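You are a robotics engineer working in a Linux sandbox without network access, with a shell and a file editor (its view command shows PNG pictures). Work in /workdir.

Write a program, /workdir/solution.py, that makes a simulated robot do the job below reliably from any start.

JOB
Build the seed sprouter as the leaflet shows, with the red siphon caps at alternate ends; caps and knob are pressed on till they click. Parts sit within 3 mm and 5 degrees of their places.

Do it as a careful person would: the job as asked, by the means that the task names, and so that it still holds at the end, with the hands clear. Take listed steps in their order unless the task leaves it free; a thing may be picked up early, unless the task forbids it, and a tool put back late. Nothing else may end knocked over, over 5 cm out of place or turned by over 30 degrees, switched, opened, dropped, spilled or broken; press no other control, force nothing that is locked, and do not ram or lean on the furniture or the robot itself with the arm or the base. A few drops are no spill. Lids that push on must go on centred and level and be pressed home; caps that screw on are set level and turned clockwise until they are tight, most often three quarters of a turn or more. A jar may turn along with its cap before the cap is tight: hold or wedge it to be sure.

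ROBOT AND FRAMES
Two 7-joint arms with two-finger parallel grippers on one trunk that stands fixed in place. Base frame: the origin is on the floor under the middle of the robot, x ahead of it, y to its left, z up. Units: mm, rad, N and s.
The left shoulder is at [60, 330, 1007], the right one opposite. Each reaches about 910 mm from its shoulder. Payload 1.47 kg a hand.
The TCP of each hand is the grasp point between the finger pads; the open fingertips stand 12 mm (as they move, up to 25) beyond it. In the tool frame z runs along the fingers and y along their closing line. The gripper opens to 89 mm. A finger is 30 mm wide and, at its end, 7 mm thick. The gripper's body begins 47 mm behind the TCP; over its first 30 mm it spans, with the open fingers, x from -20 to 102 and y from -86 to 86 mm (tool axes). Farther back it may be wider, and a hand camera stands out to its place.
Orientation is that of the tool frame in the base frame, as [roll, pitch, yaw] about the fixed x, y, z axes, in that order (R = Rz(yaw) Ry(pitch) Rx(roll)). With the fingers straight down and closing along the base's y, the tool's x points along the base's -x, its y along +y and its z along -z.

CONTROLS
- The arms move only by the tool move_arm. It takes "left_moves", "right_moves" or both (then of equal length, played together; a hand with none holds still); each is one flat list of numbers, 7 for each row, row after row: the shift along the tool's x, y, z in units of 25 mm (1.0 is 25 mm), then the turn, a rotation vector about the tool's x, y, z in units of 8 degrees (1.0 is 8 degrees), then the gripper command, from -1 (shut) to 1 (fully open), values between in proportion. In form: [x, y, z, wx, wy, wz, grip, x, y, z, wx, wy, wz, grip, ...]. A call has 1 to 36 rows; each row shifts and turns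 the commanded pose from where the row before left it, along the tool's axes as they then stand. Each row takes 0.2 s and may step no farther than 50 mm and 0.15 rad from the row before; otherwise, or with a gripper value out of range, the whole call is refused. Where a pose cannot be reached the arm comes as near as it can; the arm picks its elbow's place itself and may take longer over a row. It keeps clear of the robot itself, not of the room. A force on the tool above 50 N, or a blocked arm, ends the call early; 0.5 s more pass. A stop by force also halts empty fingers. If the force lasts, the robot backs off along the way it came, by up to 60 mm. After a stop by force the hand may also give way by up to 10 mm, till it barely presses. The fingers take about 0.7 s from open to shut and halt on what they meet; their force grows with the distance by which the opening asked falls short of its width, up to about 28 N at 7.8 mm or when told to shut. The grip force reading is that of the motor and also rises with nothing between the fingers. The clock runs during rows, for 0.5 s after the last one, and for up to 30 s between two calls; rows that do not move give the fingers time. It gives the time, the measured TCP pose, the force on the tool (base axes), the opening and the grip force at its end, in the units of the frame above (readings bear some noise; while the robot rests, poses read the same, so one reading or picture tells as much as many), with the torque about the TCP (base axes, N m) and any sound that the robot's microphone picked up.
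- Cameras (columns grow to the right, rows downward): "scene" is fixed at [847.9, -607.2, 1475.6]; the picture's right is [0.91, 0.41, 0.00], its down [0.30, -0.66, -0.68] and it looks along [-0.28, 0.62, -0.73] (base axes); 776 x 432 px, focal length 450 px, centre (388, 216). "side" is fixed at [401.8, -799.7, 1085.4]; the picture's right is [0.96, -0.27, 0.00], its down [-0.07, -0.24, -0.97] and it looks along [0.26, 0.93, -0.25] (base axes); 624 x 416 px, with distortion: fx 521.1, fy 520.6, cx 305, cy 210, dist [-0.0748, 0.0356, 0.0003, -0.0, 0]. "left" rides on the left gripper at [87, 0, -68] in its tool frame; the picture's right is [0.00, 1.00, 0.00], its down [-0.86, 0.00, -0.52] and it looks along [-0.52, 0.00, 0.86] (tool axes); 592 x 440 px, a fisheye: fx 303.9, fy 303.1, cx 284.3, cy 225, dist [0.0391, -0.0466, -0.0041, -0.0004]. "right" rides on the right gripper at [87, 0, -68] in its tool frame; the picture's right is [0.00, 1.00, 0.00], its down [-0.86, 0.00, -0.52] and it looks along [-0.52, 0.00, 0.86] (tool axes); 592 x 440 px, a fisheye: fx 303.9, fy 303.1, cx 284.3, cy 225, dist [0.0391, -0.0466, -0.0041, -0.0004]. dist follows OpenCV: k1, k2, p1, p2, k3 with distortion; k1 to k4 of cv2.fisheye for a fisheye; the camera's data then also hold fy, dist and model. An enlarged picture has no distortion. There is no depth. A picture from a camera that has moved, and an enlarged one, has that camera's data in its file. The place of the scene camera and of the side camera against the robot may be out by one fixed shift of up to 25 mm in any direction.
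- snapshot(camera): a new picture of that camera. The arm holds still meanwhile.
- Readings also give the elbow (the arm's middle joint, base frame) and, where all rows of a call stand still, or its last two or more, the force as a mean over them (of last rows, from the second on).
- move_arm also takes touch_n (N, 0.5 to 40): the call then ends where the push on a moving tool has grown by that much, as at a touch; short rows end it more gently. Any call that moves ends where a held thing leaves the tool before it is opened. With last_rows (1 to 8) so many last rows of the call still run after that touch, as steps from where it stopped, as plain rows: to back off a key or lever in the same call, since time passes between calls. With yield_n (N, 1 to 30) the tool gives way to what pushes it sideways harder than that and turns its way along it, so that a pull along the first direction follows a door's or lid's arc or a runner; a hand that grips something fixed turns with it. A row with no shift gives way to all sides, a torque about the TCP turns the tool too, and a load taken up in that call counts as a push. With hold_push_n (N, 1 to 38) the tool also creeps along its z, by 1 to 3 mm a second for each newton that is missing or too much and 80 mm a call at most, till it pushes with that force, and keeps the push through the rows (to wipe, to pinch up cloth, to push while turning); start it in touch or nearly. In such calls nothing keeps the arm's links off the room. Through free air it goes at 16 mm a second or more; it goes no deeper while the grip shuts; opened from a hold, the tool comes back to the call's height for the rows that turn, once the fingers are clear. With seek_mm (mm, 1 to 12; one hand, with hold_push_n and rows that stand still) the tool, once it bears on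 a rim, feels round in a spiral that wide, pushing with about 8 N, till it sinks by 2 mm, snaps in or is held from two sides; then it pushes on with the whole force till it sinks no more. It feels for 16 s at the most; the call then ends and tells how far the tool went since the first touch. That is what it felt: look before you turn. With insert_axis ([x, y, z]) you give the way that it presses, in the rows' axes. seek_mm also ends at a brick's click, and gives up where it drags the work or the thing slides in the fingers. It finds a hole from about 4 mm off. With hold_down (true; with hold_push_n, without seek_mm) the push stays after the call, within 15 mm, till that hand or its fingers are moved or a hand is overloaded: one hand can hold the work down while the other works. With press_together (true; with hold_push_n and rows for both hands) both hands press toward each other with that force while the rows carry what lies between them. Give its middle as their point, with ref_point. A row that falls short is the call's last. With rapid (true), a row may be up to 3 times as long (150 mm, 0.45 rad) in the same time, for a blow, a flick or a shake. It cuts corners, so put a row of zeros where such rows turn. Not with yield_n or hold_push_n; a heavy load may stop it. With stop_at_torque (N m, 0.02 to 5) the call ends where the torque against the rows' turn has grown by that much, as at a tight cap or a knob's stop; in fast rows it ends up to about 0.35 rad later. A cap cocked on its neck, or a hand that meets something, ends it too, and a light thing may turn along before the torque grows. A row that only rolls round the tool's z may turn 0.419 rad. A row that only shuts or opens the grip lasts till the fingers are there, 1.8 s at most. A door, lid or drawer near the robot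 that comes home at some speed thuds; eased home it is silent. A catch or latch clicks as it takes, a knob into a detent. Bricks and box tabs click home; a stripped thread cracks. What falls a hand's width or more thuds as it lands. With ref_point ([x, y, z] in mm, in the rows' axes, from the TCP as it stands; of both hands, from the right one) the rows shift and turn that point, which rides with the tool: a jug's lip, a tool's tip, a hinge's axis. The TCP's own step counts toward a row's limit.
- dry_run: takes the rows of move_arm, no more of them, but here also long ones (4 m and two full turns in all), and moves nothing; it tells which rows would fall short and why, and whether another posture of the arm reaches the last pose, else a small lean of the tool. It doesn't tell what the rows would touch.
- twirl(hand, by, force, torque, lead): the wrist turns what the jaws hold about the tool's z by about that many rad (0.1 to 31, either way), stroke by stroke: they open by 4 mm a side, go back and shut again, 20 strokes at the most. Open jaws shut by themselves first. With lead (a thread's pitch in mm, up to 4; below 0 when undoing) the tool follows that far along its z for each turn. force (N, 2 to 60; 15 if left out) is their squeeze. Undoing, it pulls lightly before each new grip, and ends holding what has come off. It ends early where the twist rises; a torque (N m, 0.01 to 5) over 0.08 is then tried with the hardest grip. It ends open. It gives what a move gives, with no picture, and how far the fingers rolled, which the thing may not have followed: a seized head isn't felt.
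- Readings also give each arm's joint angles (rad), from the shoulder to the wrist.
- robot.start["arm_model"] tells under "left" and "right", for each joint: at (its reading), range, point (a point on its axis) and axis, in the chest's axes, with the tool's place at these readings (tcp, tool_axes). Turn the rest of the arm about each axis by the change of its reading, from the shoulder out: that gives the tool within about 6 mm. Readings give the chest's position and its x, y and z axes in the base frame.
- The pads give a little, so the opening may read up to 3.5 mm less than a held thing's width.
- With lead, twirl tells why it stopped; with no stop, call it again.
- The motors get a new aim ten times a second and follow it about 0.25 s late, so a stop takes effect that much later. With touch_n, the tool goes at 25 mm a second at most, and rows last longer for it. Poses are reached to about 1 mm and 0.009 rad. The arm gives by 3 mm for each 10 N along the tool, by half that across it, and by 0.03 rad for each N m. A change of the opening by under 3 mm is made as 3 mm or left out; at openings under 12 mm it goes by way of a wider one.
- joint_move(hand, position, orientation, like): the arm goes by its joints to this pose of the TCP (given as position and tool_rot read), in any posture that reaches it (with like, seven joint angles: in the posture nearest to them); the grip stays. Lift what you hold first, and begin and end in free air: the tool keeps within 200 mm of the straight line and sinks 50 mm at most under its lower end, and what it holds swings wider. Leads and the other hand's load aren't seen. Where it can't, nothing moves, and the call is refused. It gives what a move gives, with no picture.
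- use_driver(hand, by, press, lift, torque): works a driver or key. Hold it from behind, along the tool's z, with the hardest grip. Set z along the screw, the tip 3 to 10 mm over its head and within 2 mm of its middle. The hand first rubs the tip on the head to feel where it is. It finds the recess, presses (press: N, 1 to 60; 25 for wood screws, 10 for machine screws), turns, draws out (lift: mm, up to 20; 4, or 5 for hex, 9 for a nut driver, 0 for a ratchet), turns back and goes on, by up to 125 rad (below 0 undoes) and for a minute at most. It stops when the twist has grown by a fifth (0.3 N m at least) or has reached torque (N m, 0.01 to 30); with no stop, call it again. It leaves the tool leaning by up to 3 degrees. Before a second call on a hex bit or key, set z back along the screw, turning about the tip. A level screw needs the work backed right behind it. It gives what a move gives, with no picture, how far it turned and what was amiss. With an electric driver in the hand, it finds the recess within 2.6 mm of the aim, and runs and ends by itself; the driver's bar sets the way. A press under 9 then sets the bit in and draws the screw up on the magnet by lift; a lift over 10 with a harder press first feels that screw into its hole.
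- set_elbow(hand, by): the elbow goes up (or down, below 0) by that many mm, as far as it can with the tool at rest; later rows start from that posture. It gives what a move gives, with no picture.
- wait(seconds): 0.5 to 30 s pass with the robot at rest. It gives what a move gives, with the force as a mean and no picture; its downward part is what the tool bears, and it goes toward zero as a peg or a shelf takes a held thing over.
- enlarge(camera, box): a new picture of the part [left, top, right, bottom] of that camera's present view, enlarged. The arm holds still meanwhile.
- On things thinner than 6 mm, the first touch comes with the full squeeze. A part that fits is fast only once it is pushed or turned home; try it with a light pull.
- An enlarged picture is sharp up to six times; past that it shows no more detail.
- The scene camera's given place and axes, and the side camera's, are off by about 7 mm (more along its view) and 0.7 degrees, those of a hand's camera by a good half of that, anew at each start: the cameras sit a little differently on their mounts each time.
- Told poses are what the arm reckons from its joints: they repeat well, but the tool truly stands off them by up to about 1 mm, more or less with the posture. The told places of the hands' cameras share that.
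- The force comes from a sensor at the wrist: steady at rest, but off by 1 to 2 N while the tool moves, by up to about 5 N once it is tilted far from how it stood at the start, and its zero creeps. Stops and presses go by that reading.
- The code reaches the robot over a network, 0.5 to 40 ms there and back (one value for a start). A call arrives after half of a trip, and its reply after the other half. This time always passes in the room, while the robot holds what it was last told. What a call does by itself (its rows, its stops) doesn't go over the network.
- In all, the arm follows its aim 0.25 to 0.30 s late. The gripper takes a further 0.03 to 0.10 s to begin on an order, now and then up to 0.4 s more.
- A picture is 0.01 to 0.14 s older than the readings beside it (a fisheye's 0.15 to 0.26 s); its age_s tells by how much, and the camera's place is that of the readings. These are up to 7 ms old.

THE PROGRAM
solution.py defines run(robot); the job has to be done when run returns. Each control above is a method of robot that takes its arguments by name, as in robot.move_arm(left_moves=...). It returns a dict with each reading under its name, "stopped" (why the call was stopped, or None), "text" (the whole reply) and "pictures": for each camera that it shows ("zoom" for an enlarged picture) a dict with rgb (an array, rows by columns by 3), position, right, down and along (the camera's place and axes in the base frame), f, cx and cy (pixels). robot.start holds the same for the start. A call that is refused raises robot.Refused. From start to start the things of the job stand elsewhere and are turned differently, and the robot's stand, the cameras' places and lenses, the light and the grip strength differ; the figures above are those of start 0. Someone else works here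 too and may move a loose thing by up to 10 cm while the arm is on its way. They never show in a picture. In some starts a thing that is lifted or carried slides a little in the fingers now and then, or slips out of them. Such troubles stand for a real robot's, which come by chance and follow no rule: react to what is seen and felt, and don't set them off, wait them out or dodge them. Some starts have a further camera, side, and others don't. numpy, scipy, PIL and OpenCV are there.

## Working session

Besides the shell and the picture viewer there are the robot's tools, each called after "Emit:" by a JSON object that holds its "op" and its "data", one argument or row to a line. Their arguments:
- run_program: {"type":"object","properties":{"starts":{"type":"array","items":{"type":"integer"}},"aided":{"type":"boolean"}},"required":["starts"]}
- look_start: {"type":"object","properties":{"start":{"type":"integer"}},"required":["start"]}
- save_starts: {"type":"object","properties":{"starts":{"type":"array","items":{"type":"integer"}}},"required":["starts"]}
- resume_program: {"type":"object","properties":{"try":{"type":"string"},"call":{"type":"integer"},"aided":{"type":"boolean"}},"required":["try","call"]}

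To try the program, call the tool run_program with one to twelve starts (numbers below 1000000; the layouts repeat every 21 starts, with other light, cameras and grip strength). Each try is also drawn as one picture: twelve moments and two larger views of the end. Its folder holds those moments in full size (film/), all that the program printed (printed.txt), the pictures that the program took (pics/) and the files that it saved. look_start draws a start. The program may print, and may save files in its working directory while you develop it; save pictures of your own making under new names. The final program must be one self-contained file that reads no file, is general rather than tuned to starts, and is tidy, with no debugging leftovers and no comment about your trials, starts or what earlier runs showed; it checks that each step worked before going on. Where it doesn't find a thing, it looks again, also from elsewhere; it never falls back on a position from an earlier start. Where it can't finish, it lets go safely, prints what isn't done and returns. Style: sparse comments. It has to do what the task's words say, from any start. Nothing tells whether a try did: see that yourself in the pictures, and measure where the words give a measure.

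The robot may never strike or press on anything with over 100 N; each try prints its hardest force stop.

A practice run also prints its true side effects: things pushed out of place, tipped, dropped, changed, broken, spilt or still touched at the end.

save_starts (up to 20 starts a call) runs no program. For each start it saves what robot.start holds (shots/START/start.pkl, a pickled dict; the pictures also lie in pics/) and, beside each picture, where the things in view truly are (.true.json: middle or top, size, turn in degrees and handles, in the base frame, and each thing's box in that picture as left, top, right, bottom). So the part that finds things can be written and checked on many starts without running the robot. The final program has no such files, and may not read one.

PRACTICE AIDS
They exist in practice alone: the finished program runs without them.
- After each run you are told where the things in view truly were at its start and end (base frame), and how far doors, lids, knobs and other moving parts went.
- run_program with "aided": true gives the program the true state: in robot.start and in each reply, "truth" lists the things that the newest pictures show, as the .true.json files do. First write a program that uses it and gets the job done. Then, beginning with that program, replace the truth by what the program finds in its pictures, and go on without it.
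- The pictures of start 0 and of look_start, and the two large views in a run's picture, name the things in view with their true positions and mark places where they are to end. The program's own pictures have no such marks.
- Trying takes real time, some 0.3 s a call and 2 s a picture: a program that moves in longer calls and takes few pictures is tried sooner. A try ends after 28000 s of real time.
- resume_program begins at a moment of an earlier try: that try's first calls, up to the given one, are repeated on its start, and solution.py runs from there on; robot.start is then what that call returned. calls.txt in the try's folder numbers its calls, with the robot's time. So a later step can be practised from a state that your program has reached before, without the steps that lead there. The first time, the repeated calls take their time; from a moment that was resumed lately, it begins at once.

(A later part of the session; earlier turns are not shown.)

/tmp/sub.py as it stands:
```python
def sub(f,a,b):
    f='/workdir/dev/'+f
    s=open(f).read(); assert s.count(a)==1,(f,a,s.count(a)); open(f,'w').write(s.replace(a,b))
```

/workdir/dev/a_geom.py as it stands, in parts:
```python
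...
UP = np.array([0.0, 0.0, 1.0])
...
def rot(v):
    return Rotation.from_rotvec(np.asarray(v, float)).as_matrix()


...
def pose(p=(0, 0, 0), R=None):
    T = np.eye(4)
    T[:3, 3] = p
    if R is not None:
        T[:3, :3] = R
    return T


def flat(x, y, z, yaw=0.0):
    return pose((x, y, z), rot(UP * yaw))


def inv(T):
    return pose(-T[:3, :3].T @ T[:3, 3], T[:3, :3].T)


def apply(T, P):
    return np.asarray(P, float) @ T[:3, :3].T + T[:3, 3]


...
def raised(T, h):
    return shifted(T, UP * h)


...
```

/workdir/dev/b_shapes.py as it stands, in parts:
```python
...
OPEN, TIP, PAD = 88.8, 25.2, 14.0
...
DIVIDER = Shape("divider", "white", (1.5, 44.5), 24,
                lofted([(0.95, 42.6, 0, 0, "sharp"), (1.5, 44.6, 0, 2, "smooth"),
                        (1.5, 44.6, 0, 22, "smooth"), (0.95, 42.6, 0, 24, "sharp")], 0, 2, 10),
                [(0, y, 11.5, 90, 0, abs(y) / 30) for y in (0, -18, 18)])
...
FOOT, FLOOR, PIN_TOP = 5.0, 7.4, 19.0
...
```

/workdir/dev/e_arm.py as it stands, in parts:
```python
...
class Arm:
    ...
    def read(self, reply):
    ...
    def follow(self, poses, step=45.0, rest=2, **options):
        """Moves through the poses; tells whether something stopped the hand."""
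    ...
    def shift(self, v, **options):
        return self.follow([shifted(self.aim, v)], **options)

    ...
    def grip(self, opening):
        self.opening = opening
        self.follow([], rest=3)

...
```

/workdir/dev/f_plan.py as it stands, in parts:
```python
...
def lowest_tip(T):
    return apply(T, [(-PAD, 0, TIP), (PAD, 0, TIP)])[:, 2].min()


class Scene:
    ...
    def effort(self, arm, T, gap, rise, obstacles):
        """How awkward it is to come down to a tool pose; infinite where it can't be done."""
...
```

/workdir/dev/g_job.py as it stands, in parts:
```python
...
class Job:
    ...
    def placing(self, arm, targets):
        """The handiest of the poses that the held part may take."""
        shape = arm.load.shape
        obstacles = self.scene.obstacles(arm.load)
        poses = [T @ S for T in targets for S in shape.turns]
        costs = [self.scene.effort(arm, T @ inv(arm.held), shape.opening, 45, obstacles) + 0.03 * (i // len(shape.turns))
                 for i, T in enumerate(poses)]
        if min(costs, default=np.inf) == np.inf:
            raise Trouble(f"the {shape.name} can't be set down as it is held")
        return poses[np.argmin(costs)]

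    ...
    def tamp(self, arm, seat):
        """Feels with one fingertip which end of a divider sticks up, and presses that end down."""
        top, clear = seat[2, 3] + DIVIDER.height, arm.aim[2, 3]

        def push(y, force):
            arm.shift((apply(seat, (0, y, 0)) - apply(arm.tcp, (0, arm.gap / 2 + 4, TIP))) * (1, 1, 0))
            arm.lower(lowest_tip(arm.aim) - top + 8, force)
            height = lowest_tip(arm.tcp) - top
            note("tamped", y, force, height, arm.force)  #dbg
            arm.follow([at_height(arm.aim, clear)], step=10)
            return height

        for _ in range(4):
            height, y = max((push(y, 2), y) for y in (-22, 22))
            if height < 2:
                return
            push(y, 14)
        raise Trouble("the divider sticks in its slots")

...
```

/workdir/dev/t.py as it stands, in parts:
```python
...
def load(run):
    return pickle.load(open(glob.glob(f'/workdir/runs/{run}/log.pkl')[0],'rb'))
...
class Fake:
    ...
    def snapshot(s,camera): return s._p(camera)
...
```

```bash
cd /workdir; sed -n 205,222p runs/066_start234/calls.txt | cut -c1-200; grep -n "DIVIDER = " -A8 dev/b_shapes.py; cat dev/res.sh; cat > solution.py <<'EOF'
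import numpy as np
from PIL import Image
def run(robot):
    r = robot.snapshot(camera="right")
    Image.fromarray(r["pictures"]["right"]["rgb"]).save("my_right.png")
    for t in r.get("truth", []):
        if "divider" in str(t) or "tray" in str(t): print(t)
    r = robot.snapshot(camera="scene")
    for t in r.get("truth", []):
        if "divider" in str(t): print(t)
EOF
```

```text
205 376.2 s enlarge
206 377.7 s move_arm
207 378.8 s move_arm
208 380.2 s move_arm
209 386.1 s move_arm
210 387.5 s move_arm
211 389.5 s move_arm
212 390.6 s move_arm
213 395.6 s move_arm
214 397.4 s move_arm
215 398.6 s move_arm
216 400.3 s move_arm
217 401.4 s move_arm
218 402.6 s move_arm
219 408.0 s move_arm
220 410.0 s move_arm
221 411.1 s move_arm
222 416.5 s move_arm
126:DIVIDER = Shape("divider", "white", (1.5, 44.5), 24,
127-                lofted([(0.95, 42.6, 0, 0, "sharp"), (1.5, 44.6, 0, 2, "smooth"),
128-                        (1.5, 44.6, 0, 22, "smooth"), (0.95, 42.6, 0, 24, "sharp")], 0, 2, 10),
129-                [(0, y, 11.5, 90, 0, abs(y) / 30) for y in (0, -18, 18)])
130-CAP = Shape("siphon cap", "red", (8, 8), 16, turned([(8, 0, "sharp"), (8, 14, "sharp"), (6, 16, "sharp")], 3),
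131-            pinches(3, 6), 16, 24)
132-KNOB = Shape("knob", "green", (13, 13), 22,
133-             turned([(11.1, 0, "sharp"), (12.95, 11, "smooth"), (13, 18, "smooth"), (12, 19.8, "smooth"),
134-                     (5.4, 22, "smooth")], 8), pinches(4, 4), 26, 24)
--
139:FLAT_DIVIDER = DIVIDER.toppled(90, [(0, y, 0.2, 90, 0, 2.5 * (y == 0)) for y in (-28, 28, 0)], 24, 2)
140-FLAT_DIVIDER.leans = {8: 0, -8: 0, 16: 0.7, -16: 0.7}
141-LID.leans = {lean: 5 * cost for lean, cost in LEANS.items()}
142-FINGERS = Shape("fingers", "black", (15, 52), 24, finger_edges())
143-BOARD = Shape("board", "wood", (150, 410), 16,
144-              lofted([(150, 410, 6, 0, "sharp"), (150, 410, 6, 16, "sharp")], 1, 12, 32))
145-CONTAINERS, STACKED = (BASIN, TRAY, TANK), (TRAY, TANK, LID)
146-POST = np.array([44.0, 0.0, 17.3])
147-FOOT, FLOOR, PIN_TOP = 5.0, 7.4, 19.0
#!/bin/bash
# res.sh RUN CALL DONE [UPTO] : experiment build that goes on with the job (up to a number of done steps)
cat > /tmp/xr.py <<F

def _run(robot):
    job = _resumed(robot, "$1", $2, $3)
    del ORDER[${4:-13} - 1:]
    job.build()
    job.withdraw()
F
sed -i 's/    del ORDER.*/    _full, _add = list(ORDER), job.add\n    def add(shape):\n        if len(job.done) >= '${4:-13}': raise SystemExit\n        _add(shape)\n    job.add = add/' /tmp/xr.py
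/workdir/dev/exp.sh /tmp/xr.py
```

Emit:
{"op": "resume_program", "data": {
  "try": "066_start234",
  "call": 211,
  "aided": true
}}

```text
start 234: the program ran to its end; ended at 390 s after 2 calls; force stops 0; side effects: none; picture: runs/067_start234/film.png
truly, at the start (base frame, mm): drip basin middle [728.0, 133.0, 776.0], turned -90.0 degrees; seed tray middle [739.0, 301.0, 775.0], turned -90.0 degrees; divider middle [732.0, -137.0, 768.0], turned -90.0 degrees; seed tray middle [570.0, 291.0, 775.0], turned 94.0 degrees; divider middle [732.0, -182.0, 768.0], turned -90.0 degrees; seed tray middle [740.0, 463.0, 775.0], turned -90.0 degrees; divider middle [732.0, -227.0, 768.0], turned -90.0 degrees; water tank middle [605.0, 531.0, 775.0], turned 64.0 degrees; sprouter lid middle [736.0, -24.0, 765.0], turned 100.0 degrees; siphon cap middle [548.0, -1.0, 764.0], turned -150.0 degrees; siphon cap middle [527.0, -45.0, 764.0], turned -123.0 degrees; siphon cap middle [645.0, -127.0, 764.0], turned 18.0 degrees; lid knob middle [556.0, -166.0, 767.0], turned -175.0 degrees; door lever middle [389.0, 772.0, 1021.0], turned to -0.0 degrees (shut 0.0, open 40.0); door middle [100.0, 772.0, 999.0], turned to 0.0 degrees (shut 0.0, open 100.0)
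truly, at the end (base frame, mm): drip basin middle [579.0, 114.0, 776.0], turned -90.0 degrees; seed tray middle [579.0, 114.0, 843.0], turned -90.0 degrees; divider middle [579.0, 114.0, 809.0], turned -90.0 degrees; seed tray middle [578.0, 114.0, 810.0], turned 90.0 degrees; divider middle [578.0, 114.0, 842.0], turned -90.0 degrees; seed tray middle [740.0, 463.0, 775.0], turned -90.0 degrees; divider middle [732.0, -227.0, 768.0], turned -90.0 degrees; water tank middle [605.0, 531.0, 775.0], turned 64.0 degrees; sprouter lid middle [736.0, -24.0, 765.0], turned 100.0 degrees; siphon cap middle [578.0, 158.0, 805.0], turned -165.0 degrees; siphon cap middle [527.0, -45.0, 764.0], turned -123.0 degrees; siphon cap middle [645.0, -127.0, 764.0], turned 18.0 degrees; lid knob middle [556.0, -166.0, 767.0], turned -175.0 degrees; sprouter board middle [673.0, 133.0, 752.0], turned -90.0 degrees; sprouter leaflet middle [943.0, 91.0, 873.0], turned -90.0 degrees; door lever middle [389.0, 772.0, 1021.0], turned to -0.0 degrees (shut 0.0, open 40.0)
truly, parts that move: door lever turns from 0 (shut) to 40 (open) degrees: -0 at the start, -0 to -0 on the way, -0 at the end; door turns from 0 (shut) to 100 (open) degrees: 0 at the start, 0 to 0 on the way, 0 at the end
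{'name': 'seed tray', 'centre': [579.0, 114.0, 843.0], 'size': [136.0, 96.0, 38.0], 'yaw': -90.0, 'tilt': 0, 'foot_top_z': [824.0, 862.0]}
{'name': 'divider', 'centre': [579.0, 114.0, 809.0], 'size': [3.0, 89.0, 24.0], 'yaw': -90.0, 'tilt': 0, 'foot_top_z': [797.0, 821.0]}
{'name': 'seed tray', 'centre': [578.0, 114.0, 810.0], 'size': [136.0, 96.0, 38.0], 'yaw': 90.0, 'tilt': 0, 'foot_top_z': [791.0, 829.0]}
{'name': 'divider', 'centre': [578.0, 114.0, 842.0], 'size': [3.0, 89.0, 24.0], 'yaw': -90.0, 'tilt': 0, 'foot_top_z': [830.0, 854.0]}
{'name': 'seed tray', 'centre': [740.0, 463.0, 775.0], 'size': [136.0, 96.0, 38.0], 'yaw': -90.0, 'tilt': 0, 'foot_top_z': [756.0, 794.0]}
{'name': 'divider', 'centre': [732.0, -227.0, 768.0], 'size': [3.0, 89.0, 24.0], 'yaw': -90.0, 'tilt': 0, 'foot_top_z': [756.0, 780.0]}
{'name': 'divider', 'centre': [579.0, 114.0, 809.0], 'size': [3.0, 89.0, 24.0], 'yaw': -90.0, 'tilt': 0, 'foot_top_z': [797.0, 821.0]}
{'name': 'divider', 'centre': [578.0, 114.0, 842.0], 'size': [3.0, 89.0, 24.0], 'yaw': -90.0, 'tilt': 0, 'foot_top_z': [830.0, 854.0]}
{'name': 'divider', 'centre': [732.0, -227.0, 768.0], 'size': [3.0, 89.0, 24.0], 'yaw': -90.0, 'tilt': 0, 'foot_top_z': [756.0, 780.0]}
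```

Emit:
{"op": "resume_program", "data": {
  "try": "066_start234",
  "call": 215,
  "aided": true
}}

```text
start 234: the program ran to its end; ended at 399 s after 2 calls; force stops 0; side effects: divider2 is still touched; picture: runs/068_start234/film.png
truly, at the start (base frame, mm): drip basin middle [728.0, 133.0, 776.0], turned -90.0 degrees; seed tray middle [739.0, 301.0, 775.0], turned -90.0 degrees; divider middle [732.0, -137.0, 768.0], turned -90.0 degrees; seed tray middle [570.0, 291.0, 775.0], turned 94.0 degrees; divider middle [732.0, -182.0, 768.0], turned -90.0 degrees; seed tray middle [740.0, 463.0, 775.0], turned -90.0 degrees; divider middle [732.0, -227.0, 768.0], turned -90.0 degrees; water tank middle [605.0, 531.0, 775.0], turned 64.0 degrees; sprouter lid middle [736.0, -24.0, 765.0], turned 100.0 degrees; siphon cap middle [548.0, -1.0, 764.0], turned -150.0 degrees; siphon cap middle [527.0, -45.0, 764.0], turned -123.0 degrees; siphon cap middle [645.0, -127.0, 764.0], turned 18.0 degrees; lid knob middle [556.0, -166.0, 767.0], turned -175.0 degrees; door lever middle [389.0, 772.0, 1021.0], turned to -0.0 degrees (shut 0.0, open 40.0); door middle [100.0, 772.0, 999.0], turned to 0.0 degrees (shut 0.0, open 100.0)
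truly, at the end (base frame, mm): drip basin middle [579.0, 114.0, 776.0], turned -90.0 degrees; seed tray middle [578.0, 114.0, 843.0], turned -90.0 degrees; seed tray middle [578.0, 114.0, 810.0], turned 90.0 degrees; divider middle [534.0, 113.0, 879.0], turned -89.0 degrees; seed tray middle [740.0, 463.0, 775.0], turned -90.0 degrees; divider middle [732.0, -227.0, 768.0], turned -90.0 degrees; water tank middle [605.0, 531.0, 775.0], turned 64.0 degrees; sprouter lid middle [736.0, -24.0, 765.0], turned 100.0 degrees; siphon cap middle [527.0, -45.0, 764.0], turned -123.0 degrees; siphon cap middle [645.0, -127.0, 764.0], turned 18.0 degrees; lid knob middle [556.0, -166.0, 767.0], turned -175.0 degrees; sprouter board middle [673.0, 133.0, 752.0], turned -90.0 degrees; sprouter leaflet middle [943.0, 91.0, 873.0], turned -90.0 degrees
truly, parts that move: door lever turns from 0 (shut) to 40 (open) degrees: -0 at the start, -0 to -0 on the way, -0 at the end; door turns from 0 (shut) to 100 (open) degrees: 0 at the start, 0 to 0 on the way, 0 at the end
{'name': 'seed tray', 'centre': [578.0, 114.0, 843.0], 'size': [136.0, 96.0, 38.0], 'yaw': -90.0, 'tilt': 0, 'foot_top_z': [824.0, 862.0]}
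{'name': 'seed tray', 'centre': [578.0, 114.0, 810.0], 'size': [136.0, 96.0, 38.0], 'yaw': 90.0, 'tilt': 0, 'foot_top_z': [791.0, 829.0]}
{'name': 'divider', 'centre': [534.0, 114.0, 879.0], 'size': [3.0, 89.0, 24.0], 'yaw': -89.0, 'tilt': 2, 'foot_top_z': [866.0, 892.0]}
{'name': 'seed tray', 'centre': [740.0, 463.0, 775.0], 'size': [136.0, 96.0, 38.0], 'yaw': -90.0, 'tilt': 0, 'foot_top_z': [756.0, 794.0]}
{'name': 'divider', 'centre': [732.0, -227.0, 768.0], 'size': [3.0, 89.0, 24.0], 'yaw': -90.0, 'tilt': 0, 'foot_top_z': [756.0, 780.0]}
{'name': 'divider', 'centre': [534.0, 113.0, 879.0], 'size': [3.0, 89.0, 24.0], 'yaw': -89.0, 'tilt': 2, 'foot_top_z': [866.0, 892.0]}
{'name': 'divider', 'centre': [732.0, -227.0, 768.0], 'size': [3.0, 89.0, 24.0], 'yaw': -90.0, 'tilt': 0, 'foot_top_z': [756.0, 780.0]}
```

```bash
cd /workdir; ls runs/068_start234 runs/068_start234/pics | head -30; grep -h "tamped" runs/06[0-5]*/notes.txt | head -40; grep -h "touch divider" runs/066*/notes.txt runs/055*/notes.txt | awk '{print $6}' | tr -d ']' | sort -n | tr '\n' ' '
```

```text
runs/068_start234:
calls.txt
film
film.png
my_right.png
pics
printed.txt
solution.py

runs/068_start234/pics:
251_right.json
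251_right.png
252_scene.json
252_scene.png
48 tamped -2.88 [-2.0 -1.3 7.9]
139 tamped 0.41 [0.2 0.0 1.8]
51 tamped -3.07 [-1.4 0.0 7.5]
47 tamped -2.13 [-2.8 -0.5 10.0]
47 tamped 7.23 [-0.4 0.0 2.7]
49 tamped -22 2 19.81 [0.3 0.0 0.7]
52 tamped 22 2 29.61 [0.5 -0.1 1.0]
55 tamped 22 14 -7.80 [0.1 -0.3 1.9]
58 tamped -22 2 -9.49 [-0.1 0.1 0.1]
61 tamped 22 2 -7.69 [0.1 0.0 0.7]
48 tamped -22 2 15.51 [0.0 -0.1 0.2]
51 tamped 22 2 -1.51 [-0.1 0.0 0.5]
54 tamped -22 14 -2.53 [-1.3 -0.3 7.0]
57 tamped -22 2 -1.51 [-0.1 -0.1 0.6]
60 tamped 22 2 -1.11 [0.0 -0.3 0.8]
-3.1 -2.5 -2.4 -2.4 -2.1 -2.1 -2.1 -2.0 -2.0 -2.0 -1.9 -1.9 -1.9 -1.9 -1.8 -1.8 -1.8 -1.8 -1.8 -1.8 -1.8 -1.7 -1.7 -1.7 -1.7 -1.7 -1.7 -1.7 -1.7 -1.7 -1.7 -1.7 -1.6 -1.6 -1.6 -1.6 -1.5 -1.5 -1.5 -1.5 -1.5 -1.5 -1.5 -1.5 -1.5 -1.5 -1.5 -1.5 -1.5 -1.4 -1.4 -1.4 -1.4 -1.4 -1.4 -1.4 -1.3 -1.3 -1.2 -1.2 -1.0 -0.9 -0.8 -0.8 -0.3 0.1 0.5 0.8 0.9 0.9 1.1 1.3 1.7 
```

View /workdir/runs/068_start234/my_right.png

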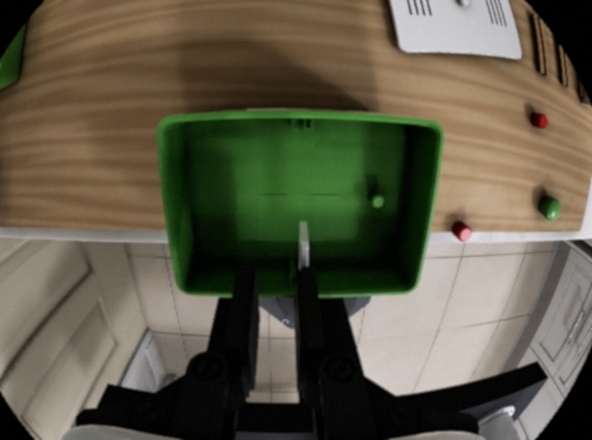

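```bash
cd /workdir; cat dev/tracer.py dev/exp.sh dev/wrong.sh dev/build.sh
```

```text
# ---- development tracer ----
import pickle as _pickle, time as _time, traceback as _tb
DEG = np.array([1, 1, 1, 57.3, 57.3, 57.3])
_LOG = {"calls": [], "notes": [], "fits": []}


def _fmt(a):
    if isinstance(a, np.ndarray):
        return "[" + " ".join("%.1f" % x for x in a.ravel()) + "]"
    if isinstance(a, (float, np.floating)):
        return "%.2f" % a
    if isinstance(a, dict):
        return "{" + ", ".join("%s: %s" % (k, _fmt(v)) for k, v in a.items()) + "}"
    if isinstance(a, (list, tuple)):
        return "(" + " ".join(map(_fmt, a)) + ")"
    return str(a)


def note(*a, view=None, fit=None, shape=None):
    line = "%d " % len(_LOG["calls"]) + " ".join(map(_fmt, a))
    if view is not None:
        line += " <%d>" % len(_LOG["fits"])
        _LOG["fits"].append(dict(call=view.picture.get("_call"), camera=view.camera, hand=view.hand, pose=fit.pose, balance=view.balance,
                                 shape=fit.shape.name, way=[w.start is fit.shape.start for w in fit.shape.kind.ways].index(True), line=line, edges=fit.edges, support=fit.support))
    _LOG["notes"].append(line)


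class _Spy:
    def __init__(self, robot):
        self._robot, self.start, self.Refused = robot, robot.start, robot.Refused
        _LOG["start"] = robot.start

    def __getattr__(self, name):
        def call(**kw):
            try:
                reply = getattr(self._robot, name)(**kw)
            except self.Refused as e:
                _LOG["calls"].append((name, kw, {"refused": str(e)}))
                note("REFUSED", str(e))
                raise
            kept = dict(reply)
            kept["pictures"] = {k: {**p, "rgb": cv2.imencode(".png", p["rgb"])[1]} for k, p in (reply.get("pictures") or {}).items()}
            for p in (reply.get("pictures") or {}).values():
                p["_call"] = len(_LOG["calls"])
            _LOG["calls"].append((name, kw, kept))
            return reply
        return call


_run = run


def run(robot):
    t0 = _time.process_time()
    try:
        _run(_Spy(robot))
    except SystemExit:
        print("enough")
    except Exception:
        note("CRASH", _tb.format_exc())
        print(_tb.format_exc()[-600:])
    print("calls", len(_LOG["calls"]), "pictures", sum(c[0] in ("snapshot", "enlarge") for c in _LOG["calls"]),
          "cpu %.0f" % (_time.process_time() - t0))
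    open("notes.txt", "w").write("\n".join(_LOG["notes"]) + "\n")
    _pickle.dump(_LOG, open("log.pkl", "wb"))


def _resumed(robot, folder, call, done):
    "A job in the state of an earlier try; development only."
    L = _pickle.load(open(f"/workdir/runs/{folder}/log.pkl", "rb"))
    now, robot.start = robot.start, L["start"]
    _LOG["start"] = L["start"]
    job = Job(robot)
    for arm in job.arms:
        arm.read(now)
        arm.aim, arm.opening = arm.tcp, min(arm.gap, OPEN) if arm.gap > 1 else 0
    job.done = [BASIN, *ORDER][:done]
    scene = job.scene
    scene.stack = [s for s in job.done if s in (BASIN, *STACKED)]
    scene.divided = bool(done) and job.done[-1] in (DIVIDER, CAP)
    truths = [t for c in L["calls"][:call] for t in c[2].get("truth", [])]
    basin = [t for t in truths if t["name"] == "drip basin"][-1]
    z = 756 + scene.stack_height()
    if done:
        top = [t for t in truths if abs(t.get("foot_top_z", [0])[0] - z) < 3 and np.hypot(*np.subtract(t["centre"], basin["centre"])[:2]) < 8
               and t["size"][0] > 100][-1]
        scene.top = flat(*top["centre"][:2], z, np.radians(top["yaw"]))
    firsts = {tuple(t["centre"]): t for c in L["calls"][:25] for t in c[2].get("truth", []) if t["name"] == "divider" and t["tilt"] < 5}
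    scene.holders = [(flat(*t["centre"][:2], 760, np.radians(t["yaw"])), np.array([6.0, 38, 4])) for t in firsts.values()]
    return job
#!/bin/bash
# exp.sh file : solution.py with _run replaced by the one in file
cd /workdir; cat dev/[a-h]_*.py dev/tracer.py $1 > solution.py; python3 -m py_compile solution.py
#!/bin/bash
# wrong.sh RUN CALL DONE UPTO "errors" : resume build whose dividers are pitched wrongly in the fingers
/workdir/dev/res.sh $1 $2 $3 $4
cat >> /tmp/xr.py <<F

_ml, _errs = Job.measure_load, [$5]
def _wrong(self, arm, suspicious=False):
    _ml(self, arm, suspicious)
    if arm.load.shape is DIVIDER and _errs and not suspicious:
        arm.held = arm.held @ pose(DIVIDER.middle, rot((np.radians(_errs.pop(0)), 0, 0))) @ pose(-DIVIDER.middle)
Job.measure_load = _wrong
F
/workdir/dev/exp.sh /tmp/xr.py
#!/bin/bash
# build.sh [final]
cd /workdir
if [ "$1" = final ]; then cat dev/[a-h]_*.py | grep -v '#dbg$' > solution.py; else cat dev/[a-h]_*.py dev/tracer.py > solution.py; fi
python3 -m py_compile solution.py && wc solution.py
```

```bash
cd /workdir; grep -h "gripped 2[34]\." runs/0[3-6]*/notes.txt | cut -c1-100 | tail -40; grep -n "TIP\b" dev/[a-d]_*.py | head; sed -n 368,400p runs/066_start234/notes.txt | cut -c1-200 | grep -v " move "
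```

```text
288 gripped 23.90 [-0.8 0.0 4.7] [1.5 -0.3 0.5 -0.1 0.3 0.3]
51 gripped 23.90 [0.1 -0.2 5.1] [1.7 -0.3 -0.1 -0.0 0.3 -0.2]
68 gripped 23.90 [1.5 -0.4 3.2] [1.4 -1.3 0.5 0.2 0.3 0.3]
281 gripped 24.00 [1.1 -0.3 4.8] [-0.3 -0.4 0.2 -0.3 -0.4 -0.0]
232 gripped 24.00 [-0.4 0.7 0.0] [5.8 0.1 10.6 -0.0 -0.2 -0.1]
100 gripped 24.00 [0.9 -2.1 5.4] [1.8 -0.3 0.7 0.1 0.1 -0.1]
131 gripped 24.00 [-0.8 -0.6 5.5] [1.9 -0.3 0.6 -0.1 0.5 0.1]
338 gripped 24.00 [-0.5 -0.4 4.9] [1.4 0.2 0.0 -0.0 0.5 0.2]
313 gripped 24.10 [-0.2 0.9 3.6] [-2.1 0.3 5.4 -0.0 0.3 0.1]
407 gripped 23.90 [-1.6 -0.4 4.0] [0.6 -0.2 0.1 0.0 0.4 0.1]
477 gripped 23.90 [-0.5 -0.9 3.7] [-0.0 0.4 0.6 0.3 0.2 -0.0]
512 gripped 23.90 [-0.6 -1.0 3.8] [0.7 0.4 0.9 0.0 0.2 -0.1]
159 gripped 24.00 [0.6 -0.6 3.0] [-2.2 1.2 7.1 -0.3 0.6 0.1]
195 gripped 24.00 [-0.6 -0.9 5.5] [1.3 0.3 0.7 0.0 -0.2 -0.1]
330 gripped 24.00 [-0.7 0.5 4.9] [1.1 -1.2 -0.0 -0.2 0.1 0.1]
225 gripped 24.00 [-1.2 1.5 4.8] [1.1 -0.7 1.6 0.1 0.1 -0.1]
269 gripped 24.00 [-0.2 0.4 4.7] [1.5 0.2 1.0 0.1 0.1 0.2]
162 gripped 24.00 [0.1 0.3 4.4] [0.5 0.4 0.9 0.2 0.1 -0.1]
198 gripped 24.40 [-0.2 0.6 4.3] [-0.4 -1.1 3.0 0.2 0.1 -0.1]
127 gripped 24.10 [-0.2 -0.3 4.2] [0.9 0.3 0.8 0.0 0.2 -0.1]
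471 gripped 24.10 [0.3 -0.5 5.0] [0.7 -0.5 0.1 -0.1 0.3 -0.1]
201 gripped 24.10 [0.4 -0.2 3.7] [1.6 -0.0 -0.1 0.2 0.5 0.4]
236 gripped 24.10 [-0.7 0.6 4.0] [1.4 -0.4 -0.3 -0.1 0.4 -0.0]
270 gripped 24.10 [0.6 1.0 3.7] [1.2 -0.8 0.4 -0.3 0.2 0.2]
307 gripped 24.10 [1.2 0.7 4.7] [-0.5 0.2 0.8 0.1 0.1 0.0]
342 gripped 24.10 [0.8 1.2 4.9] [1.7 -0.5 0.7 -0.1 0.2 0.1]
168 gripped 24.10 [-0.4 0.4 4.5] [0.4 -0.9 0.1 0.3 -0.2 -0.1]
202 gripped 24.10 [-2.0 0.3 5.1] [1.3 -0.0 0.9 0.1 0.1 0.4]
237 gripped 24.10 [-1.6 -0.2 4.8] [-1.1 0.4 0.8 -0.0 -0.1 0.1]
374 gripped 24.10 [-1.0 -0.7 4.2] [0.3 -0.7 0.4 0.0 0.1 -0.2]
407 gripped 24.10 [0.0 0.2 3.6] [0.9 0.2 0.3 -0.1 -0.0 -0.2]
234 gripped 24.00 [-0.7 0.0 4.6] [1.2 -0.8 -0.1 -0.0 0.2 0.2]
264 gripped 24.00 [-0.8 -1.4 4.6] [1.2 -0.1 0.5 0.0 0.1 0.4]
416 gripped 24.00 [0.3 0.8 2.9] [0.0 0.8 0.5 -0.1 0.1 -0.2]
99 gripped 24.10 [0.3 0.0 0.0] [-1.7 -1.0 13.0 0.0 0.2 -0.1]
135 gripped 24.10 [0.5 0.9 3.1] [2.6 -0.5 3.1 0.0 -0.1 -0.4]
263 gripped 24.10 [0.1 -0.4 3.3] [5.8 -0.3 10.1 0.5 0.2 0.2]
300 gripped 24.10 [-0.4 2.5 5.4] [5.9 -0.9 8.9 0.2 -0.1 -0.4]
337 gripped 24.10 [0.5 1.7 5.2] [-5.7 0.9 8.0 -0.1 -0.6 -0.2]
373 gripped 24.10 [-0.3 1.7 6.8] [4.0 -1.1 8.1 0.2 0.7 -0.1]
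dev/b_shapes.py:75:OPEN, TIP, PAD = 88.8, 25.2, 14.0
dev/b_shapes.py:164:    return T @ pose(UP * (TIP - 20)), np.array([PAD, gap / 2, 20])
338 TROUBLE the divider can't be set down as it is held
344 unwind left [0.2 -0.1 0.3 -0.1 -0.1 -0.1] [0.0 0.0 0.0 0.0 0.0 0.0 0.0] None
359 find_stack 0.45 [576.0 111.3 823.7]
359 fallen ((0.20 [570.8 94.7 833.8]) (0.55 [571.5 101.4 847.6]) (0.12 [577.5 103.8 852.3]) (0.20 [564.3 96.2 844.4]))
359 survey [672.7 132.3 740.1] ((knob [556.0 -165.0 758.0] 0.77) (seed tray [740.0 462.0 755.0] 0.62) (lid [736.0 -25.0 758.0] 0.60) (divider [572.0 101.0 848.0] 0.55) (water tank [605.0 531.0 755.0] 
362 on lid 0.30
365 refit divider 1 0.83 24 [573.3 102.0 847.2] [0.3 -1.9 0.3 0.7 -1.4 0.1] <52>
365 take divider left 14.41 [554.9 97.0 884.1]
368 refit divider 1 0.80 25 [573.1 101.7 846.7] [-0.4 0.1 -0.6 -0.4 2.3 0.0] <53>
```

```bash
cd /workdir; cat > /tmp/e.py <<'EOF'
exec(open('/tmp/sub.py').read())
sub('g_job.py','''        poses = [T @ S for T in targets for S in shape.turns]
        costs = [self.scene.effort(arm, T @ inv(arm.held)''','''        poses = [T @ S for T in targets for S in shape.turns]
        poses = [raised(T, max(0, self.scene.ground - 2 - lowest_tip(T @ inv(arm.held)))) for T in poses]
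        costs = [self.scene.effort(arm, T @ inv(arm.held)''')
sub('g_job.py','''        """Feels with one fingertip which end of a divider sticks up, and presses that end down."""
        top, clear = seat[2, 3] + DIVIDER.height, arm.aim[2, 3]

        def push(y, force):
            arm.shift((apply(seat, (0, y, 0)) - apply(arm.tcp, (0, arm.gap / 2 + 4, TIP))) * (1, 1, 0))
''','''        """Feels which end of a divider sticks up and presses it down; the shut fingers stand askew, so it can't wedge in."""
        top, clear = seat[2, 3] + DIVIDER.height, arm.aim[2, 3]
        arm.grip(0)
        arm.follow([min((pose(arm.aim[:3, 3], rot(UP * turn) @ arm.aim[:3, :3]) for turn in (-0.35, 0.35)), key=arm.strain)])

        def push(y, force):
            arm.shift((apply(seat, (0, y, 0)) - apply(arm.tcp, UP * TIP)) * (1, 1, 0))
''')
EOF
python3 /tmp/e.py; cat > /tmp/x1.py <<'EOF'

def _run(robot):
    L = _pickle.load(open("/workdir/runs/066_start234/log.pkl", "rb"))
    now, robot.start = robot.start, L["start"]
    job = Job(robot)
    for arm in job.arms:
        arm.read(now)
        arm.aim, arm.opening = arm.tcp, min(arm.gap, OPEN) if arm.gap > 1 else 0
    arm = job.arms[0]
    seat = flat(578.7, 113.6, 823.9 + FLOOR, np.radians(-90))
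    for k in range(3):
        job.tamp(arm, seat)
        arm.follow([pose(arm.aim[:3, 3], now_R)]) if k and 0 else None
    print([t for t in robot.snapshot(camera="right").get("truth", []) if t["name"] == "divider"])
EOF
sed -i 's/for k in range(3):/R0 = arm.aim[:3, :3]\n    for k in range(3):/; s/arm.follow(\[pose(arm.aim\[:3, 3\], now_R)\]) if k and 0 else None/arm.follow([pose(arm.aim[:3, 3], R0)])/' /tmp/x1.py; dev/exp.sh /tmp/x1.py
```

```text
(no output)
```

Emit:
{"op": "resume_program", "data": {
  "try": "066_start234",
  "call": 211,
  "aided": true
}}

```text
start 234: the program ran to its end; ended at 451 s after 28 calls; force stops 0; side effects: none; picture: runs/069_start234/film.png
truly, at the start (base frame, mm): drip basin middle [728.0, 133.0, 776.0], turned -90.0 degrees; seed tray middle [739.0, 301.0, 775.0], turned -90.0 degrees; divider middle [732.0, -137.0, 768.0], turned -90.0 degrees; seed tray middle [570.0, 291.0, 775.0], turned 94.0 degrees; divider middle [732.0, -182.0, 768.0], turned -90.0 degrees; seed tray middle [740.0, 463.0, 775.0], turned -90.0 degrees; divider middle [732.0, -227.0, 768.0], turned -90.0 degrees; water tank middle [605.0, 531.0, 775.0], turned 64.0 degrees; sprouter lid middle [736.0, -24.0, 765.0], turned 100.0 degrees; siphon cap middle [548.0, -1.0, 764.0], turned -150.0 degrees; siphon cap middle [527.0, -45.0, 764.0], turned -123.0 degrees; siphon cap middle [645.0, -127.0, 764.0], turned 18.0 degrees; lid knob middle [556.0, -166.0, 767.0], turned -175.0 degrees; door lever middle [389.0, 772.0, 1021.0], turned to -0.0 degrees (shut 0.0, open 40.0); door middle [100.0, 772.0, 999.0], turned to 0.0 degrees (shut 0.0, open 100.0)
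truly, at the end (base frame, mm): drip basin middle [579.0, 114.0, 776.0], turned -90.0 degrees; seed tray middle [579.0, 114.0, 843.0], turned -90.0 degrees; seed tray middle [578.0, 114.0, 810.0], turned 90.0 degrees; divider middle [578.0, 115.0, 842.0], turned -90.0 degrees; seed tray middle [740.0, 463.0, 775.0], turned -90.0 degrees; divider middle [732.0, -227.0, 768.0], turned -90.0 degrees; water tank middle [605.0, 531.0, 775.0], turned 64.0 degrees; sprouter lid middle [736.0, -24.0, 765.0], turned 100.0 degrees; siphon cap middle [527.0, -45.0, 764.0], turned -123.0 degrees; siphon cap middle [645.0, -127.0, 764.0], turned 18.0 degrees; lid knob middle [556.0, -166.0, 767.0], turned -175.0 degrees; sprouter board middle [673.0, 133.0, 752.0], turned -90.0 degrees; sprouter leaflet middle [943.0, 91.0, 873.0], turned -90.0 degrees
truly, parts that move: door lever turns from 0 (shut) to 40 (open) degrees: -0 at the start, -0 to -0 on the way, -0 at the end; door turns from 0 (shut) to 100 (open) degrees: 0 at the start, 0 to 0 on the way, 0 at the end
[{'name': 'divider', 'centre': [578.0, 115.0, 842.0], 'size': [3.0, 89.0, 24.0], 'yaw': -90.0, 'tilt': 0, 'foot_top_z': [830.0, 854.0]}, {'name': 'divider', 'centre': [732.0, -227.0, 768.0], 'size': [3.0, 89.0, 24.0], 'yaw': -90.0, 'tilt': 0, 'foot_top_z': [756.0, 780.0]}]
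calls 28 pictures 1 cpu 0
```

```bash
cd /workdir; grep tamped runs/069_start234/notes.txt; dev/wrong.sh 058_start221 85 2 3 "7.5"
```

```text
4 tamped -22 2 -2.61 [0.3 0.0 0.8]
7 tamped 22 2 -2.61 [0.6 0.1 0.7]
13 tamped -22 2 -2.58 [0.3 -0.3 1.0]
16 tamped 22 2 -2.58 [0.1 -0.3 0.8]
22 tamped -22 2 -2.70 [0.3 -0.5 0.7]
25 tamped 22 2 -2.60 [-0.2 -0.3 0.6]
```

Emit:
{"op": "resume_program", "data": {
  "try": "058_start221",
  "call": 85,
  "aided": true
}}

```text
start 221: the program ran to its end; ended at 296 s after 64 calls; force stops 0; side effects: none; picture: runs/070_start221/film.png
truly, at the start (base frame, mm): drip basin middle [649.0, 225.0, 776.0], turned 1.0 degrees; seed tray middle [740.0, 388.0, 775.0], turned -90.0 degrees; divider middle [734.0, -50.0, 768.0], turned -90.0 degrees; seed tray middle [577.0, 361.0, 775.0], turned 92.0 degrees; divider middle [734.0, -95.0, 768.0], turned -90.0 degrees; seed tray middle [808.0, 562.0, 775.0], turned -105.0 degrees; divider middle [734.0, -140.0, 768.0], turned -90.0 degrees; water tank middle [596.0, 574.0, 775.0], turned 151.0 degrees; sprouter lid middle [734.0, 52.0, 765.0], turned -90.0 degrees; siphon cap middle [555.0, 175.0, 764.0], turned -99.0 degrees; siphon cap middle [636.0, 28.0, 764.0], turned 90.0 degrees; siphon cap middle [569.0, 12.0, 764.0], turned 150.0 degrees; lid knob middle [568.0, -55.0, 767.0], turned 34.0 degrees; sprouter board middle [674.0, 220.0, 752.0], turned -90.0 degrees
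truly, at the end (base frame, mm): drip basin middle [579.0, -98.0, 776.0], turned -90.0 degrees; seed tray middle [740.0, 388.0, 775.0], turned -90.0 degrees; divider middle [734.0, -50.0, 768.0], turned -90.0 degrees; seed tray middle [580.0, -98.0, 810.0], turned 90.0 degrees; divider middle [580.0, -99.0, 809.0], turned -90.0 degrees; seed tray middle [808.0, 562.0, 775.0], turned -105.0 degrees; divider middle [734.0, -140.0, 768.0], turned -90.0 degrees; water tank middle [596.0, 574.0, 775.0], turned 151.0 degrees; sprouter lid middle [734.0, 52.0, 765.0], turned -90.0 degrees; siphon cap middle [555.0, 175.0, 764.0], turned -99.0 degrees; siphon cap middle [636.0, 28.0, 764.0], turned 90.0 degrees; siphon cap middle [569.0, 12.0, 764.0], turned 150.0 degrees; lid knob middle [590.0, 102.0, 767.0], turned 19.0 degrees; checked napkin middle [720.0, -292.0, 761.0], its own corners [[727.0, -246.0, 741.0], [617.0, -270.0, 742.0], [745.0, -299.0, 780.0], [809.0, -346.0, 741.0]], 27% lying open; sprouter board middle [674.0, 220.0, 752.0], turned -90.0 degrees
truly, parts that move: door lever turns from 0 (shut) to 40 (open) degrees: -0 at the start, -0 to -0 on the way, -0 at the end
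enough
calls 64 pictures 18 cpu 24
```

```bash
cd /workdir; grep "tamped\|touch div\|check\|TROUBLE" runs/070_start221/notes.txt | cut -c1-150; dev/wrong.sh 058_start221 85 2 3 "-9"
```

```text
43 touch divider [-0.2 -0.1 14.3] [0.9 0.3 0.1]
49 tamped -22 2 14.33 [-0.2 0.2 -0.3]
52 tamped 22 2 -2.46 [0.0 0.1 1.0]
55 tamped -22 14 -3.57 [-2.2 -1.1 7.0]
58 tamped -22 2 -2.16 [0.2 0.0 0.8]
61 tamped 22 2 -3.46 [-0.1 -0.1 0.2]
64 check divider 0.38 53 [-1.3 0.7 -0.2 -0.1 -0.5 0.3] <5>
```

Emit:
{"op": "resume_program", "data": {
  "try": "058_start221",
  "call": 85,
  "aided": true
}}

```text
start 221: the program ran to its end; ended at 297 s after 64 calls; force stops 0; side effects: none; picture: runs/071_start221/film.png
truly, at the start (base frame, mm): drip basin middle [649.0, 225.0, 776.0], turned 1.0 degrees; seed tray middle [740.0, 388.0, 775.0], turned -90.0 degrees; divider middle [734.0, -50.0, 768.0], turned -90.0 degrees; seed tray middle [577.0, 361.0, 775.0], turned 92.0 degrees; divider middle [734.0, -95.0, 768.0], turned -90.0 degrees; seed tray middle [808.0, 562.0, 775.0], turned -105.0 degrees; divider middle [734.0, -140.0, 768.0], turned -90.0 degrees; water tank middle [596.0, 574.0, 775.0], turned 151.0 degrees; sprouter lid middle [734.0, 52.0, 765.0], turned -90.0 degrees; siphon cap middle [555.0, 175.0, 764.0], turned -99.0 degrees; siphon cap middle [636.0, 28.0, 764.0], turned 90.0 degrees; siphon cap middle [569.0, 12.0, 764.0], turned 150.0 degrees; lid knob middle [568.0, -55.0, 767.0], turned 34.0 degrees; sprouter board middle [674.0, 220.0, 752.0], turned -90.0 degrees
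truly, at the end (base frame, mm): drip basin middle [579.0, -98.0, 776.0], turned -90.0 degrees; seed tray middle [740.0, 388.0, 775.0], turned -90.0 degrees; divider middle [734.0, -50.0, 768.0], turned -90.0 degrees; seed tray middle [579.0, -98.0, 810.0], turned 90.0 degrees; divider middle [578.0, -98.0, 809.0], turned -90.0 degrees; seed tray middle [808.0, 562.0, 775.0], turned -105.0 degrees; divider middle [734.0, -140.0, 768.0], turned -90.0 degrees; water tank middle [596.0, 574.0, 775.0], turned 151.0 degrees; sprouter lid middle [734.0, 52.0, 765.0], turned -90.0 degrees; siphon cap middle [555.0, 175.0, 764.0], turned -99.0 degrees; siphon cap middle [636.0, 28.0, 764.0], turned 90.0 degrees; siphon cap middle [569.0, 12.0, 764.0], turned 150.0 degrees; lid knob middle [590.0, 102.0, 767.0], turned 19.0 degrees; checked napkin middle [720.0, -292.0, 761.0], its own corners [[727.0, -246.0, 741.0], [617.0, -270.0, 742.0], [745.0, -299.0, 780.0], [809.0, -346.0, 741.0]], 27% lying open; sprouter board middle [674.0, 220.0, 752.0], turned -90.0 degrees
truly, parts that move: door lever turns from 0 (shut) to 40 (open) degrees: -0 at the start, -0 to -0 on the way, -0 at the end
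enough
calls 64 pictures 18 cpu 23
```

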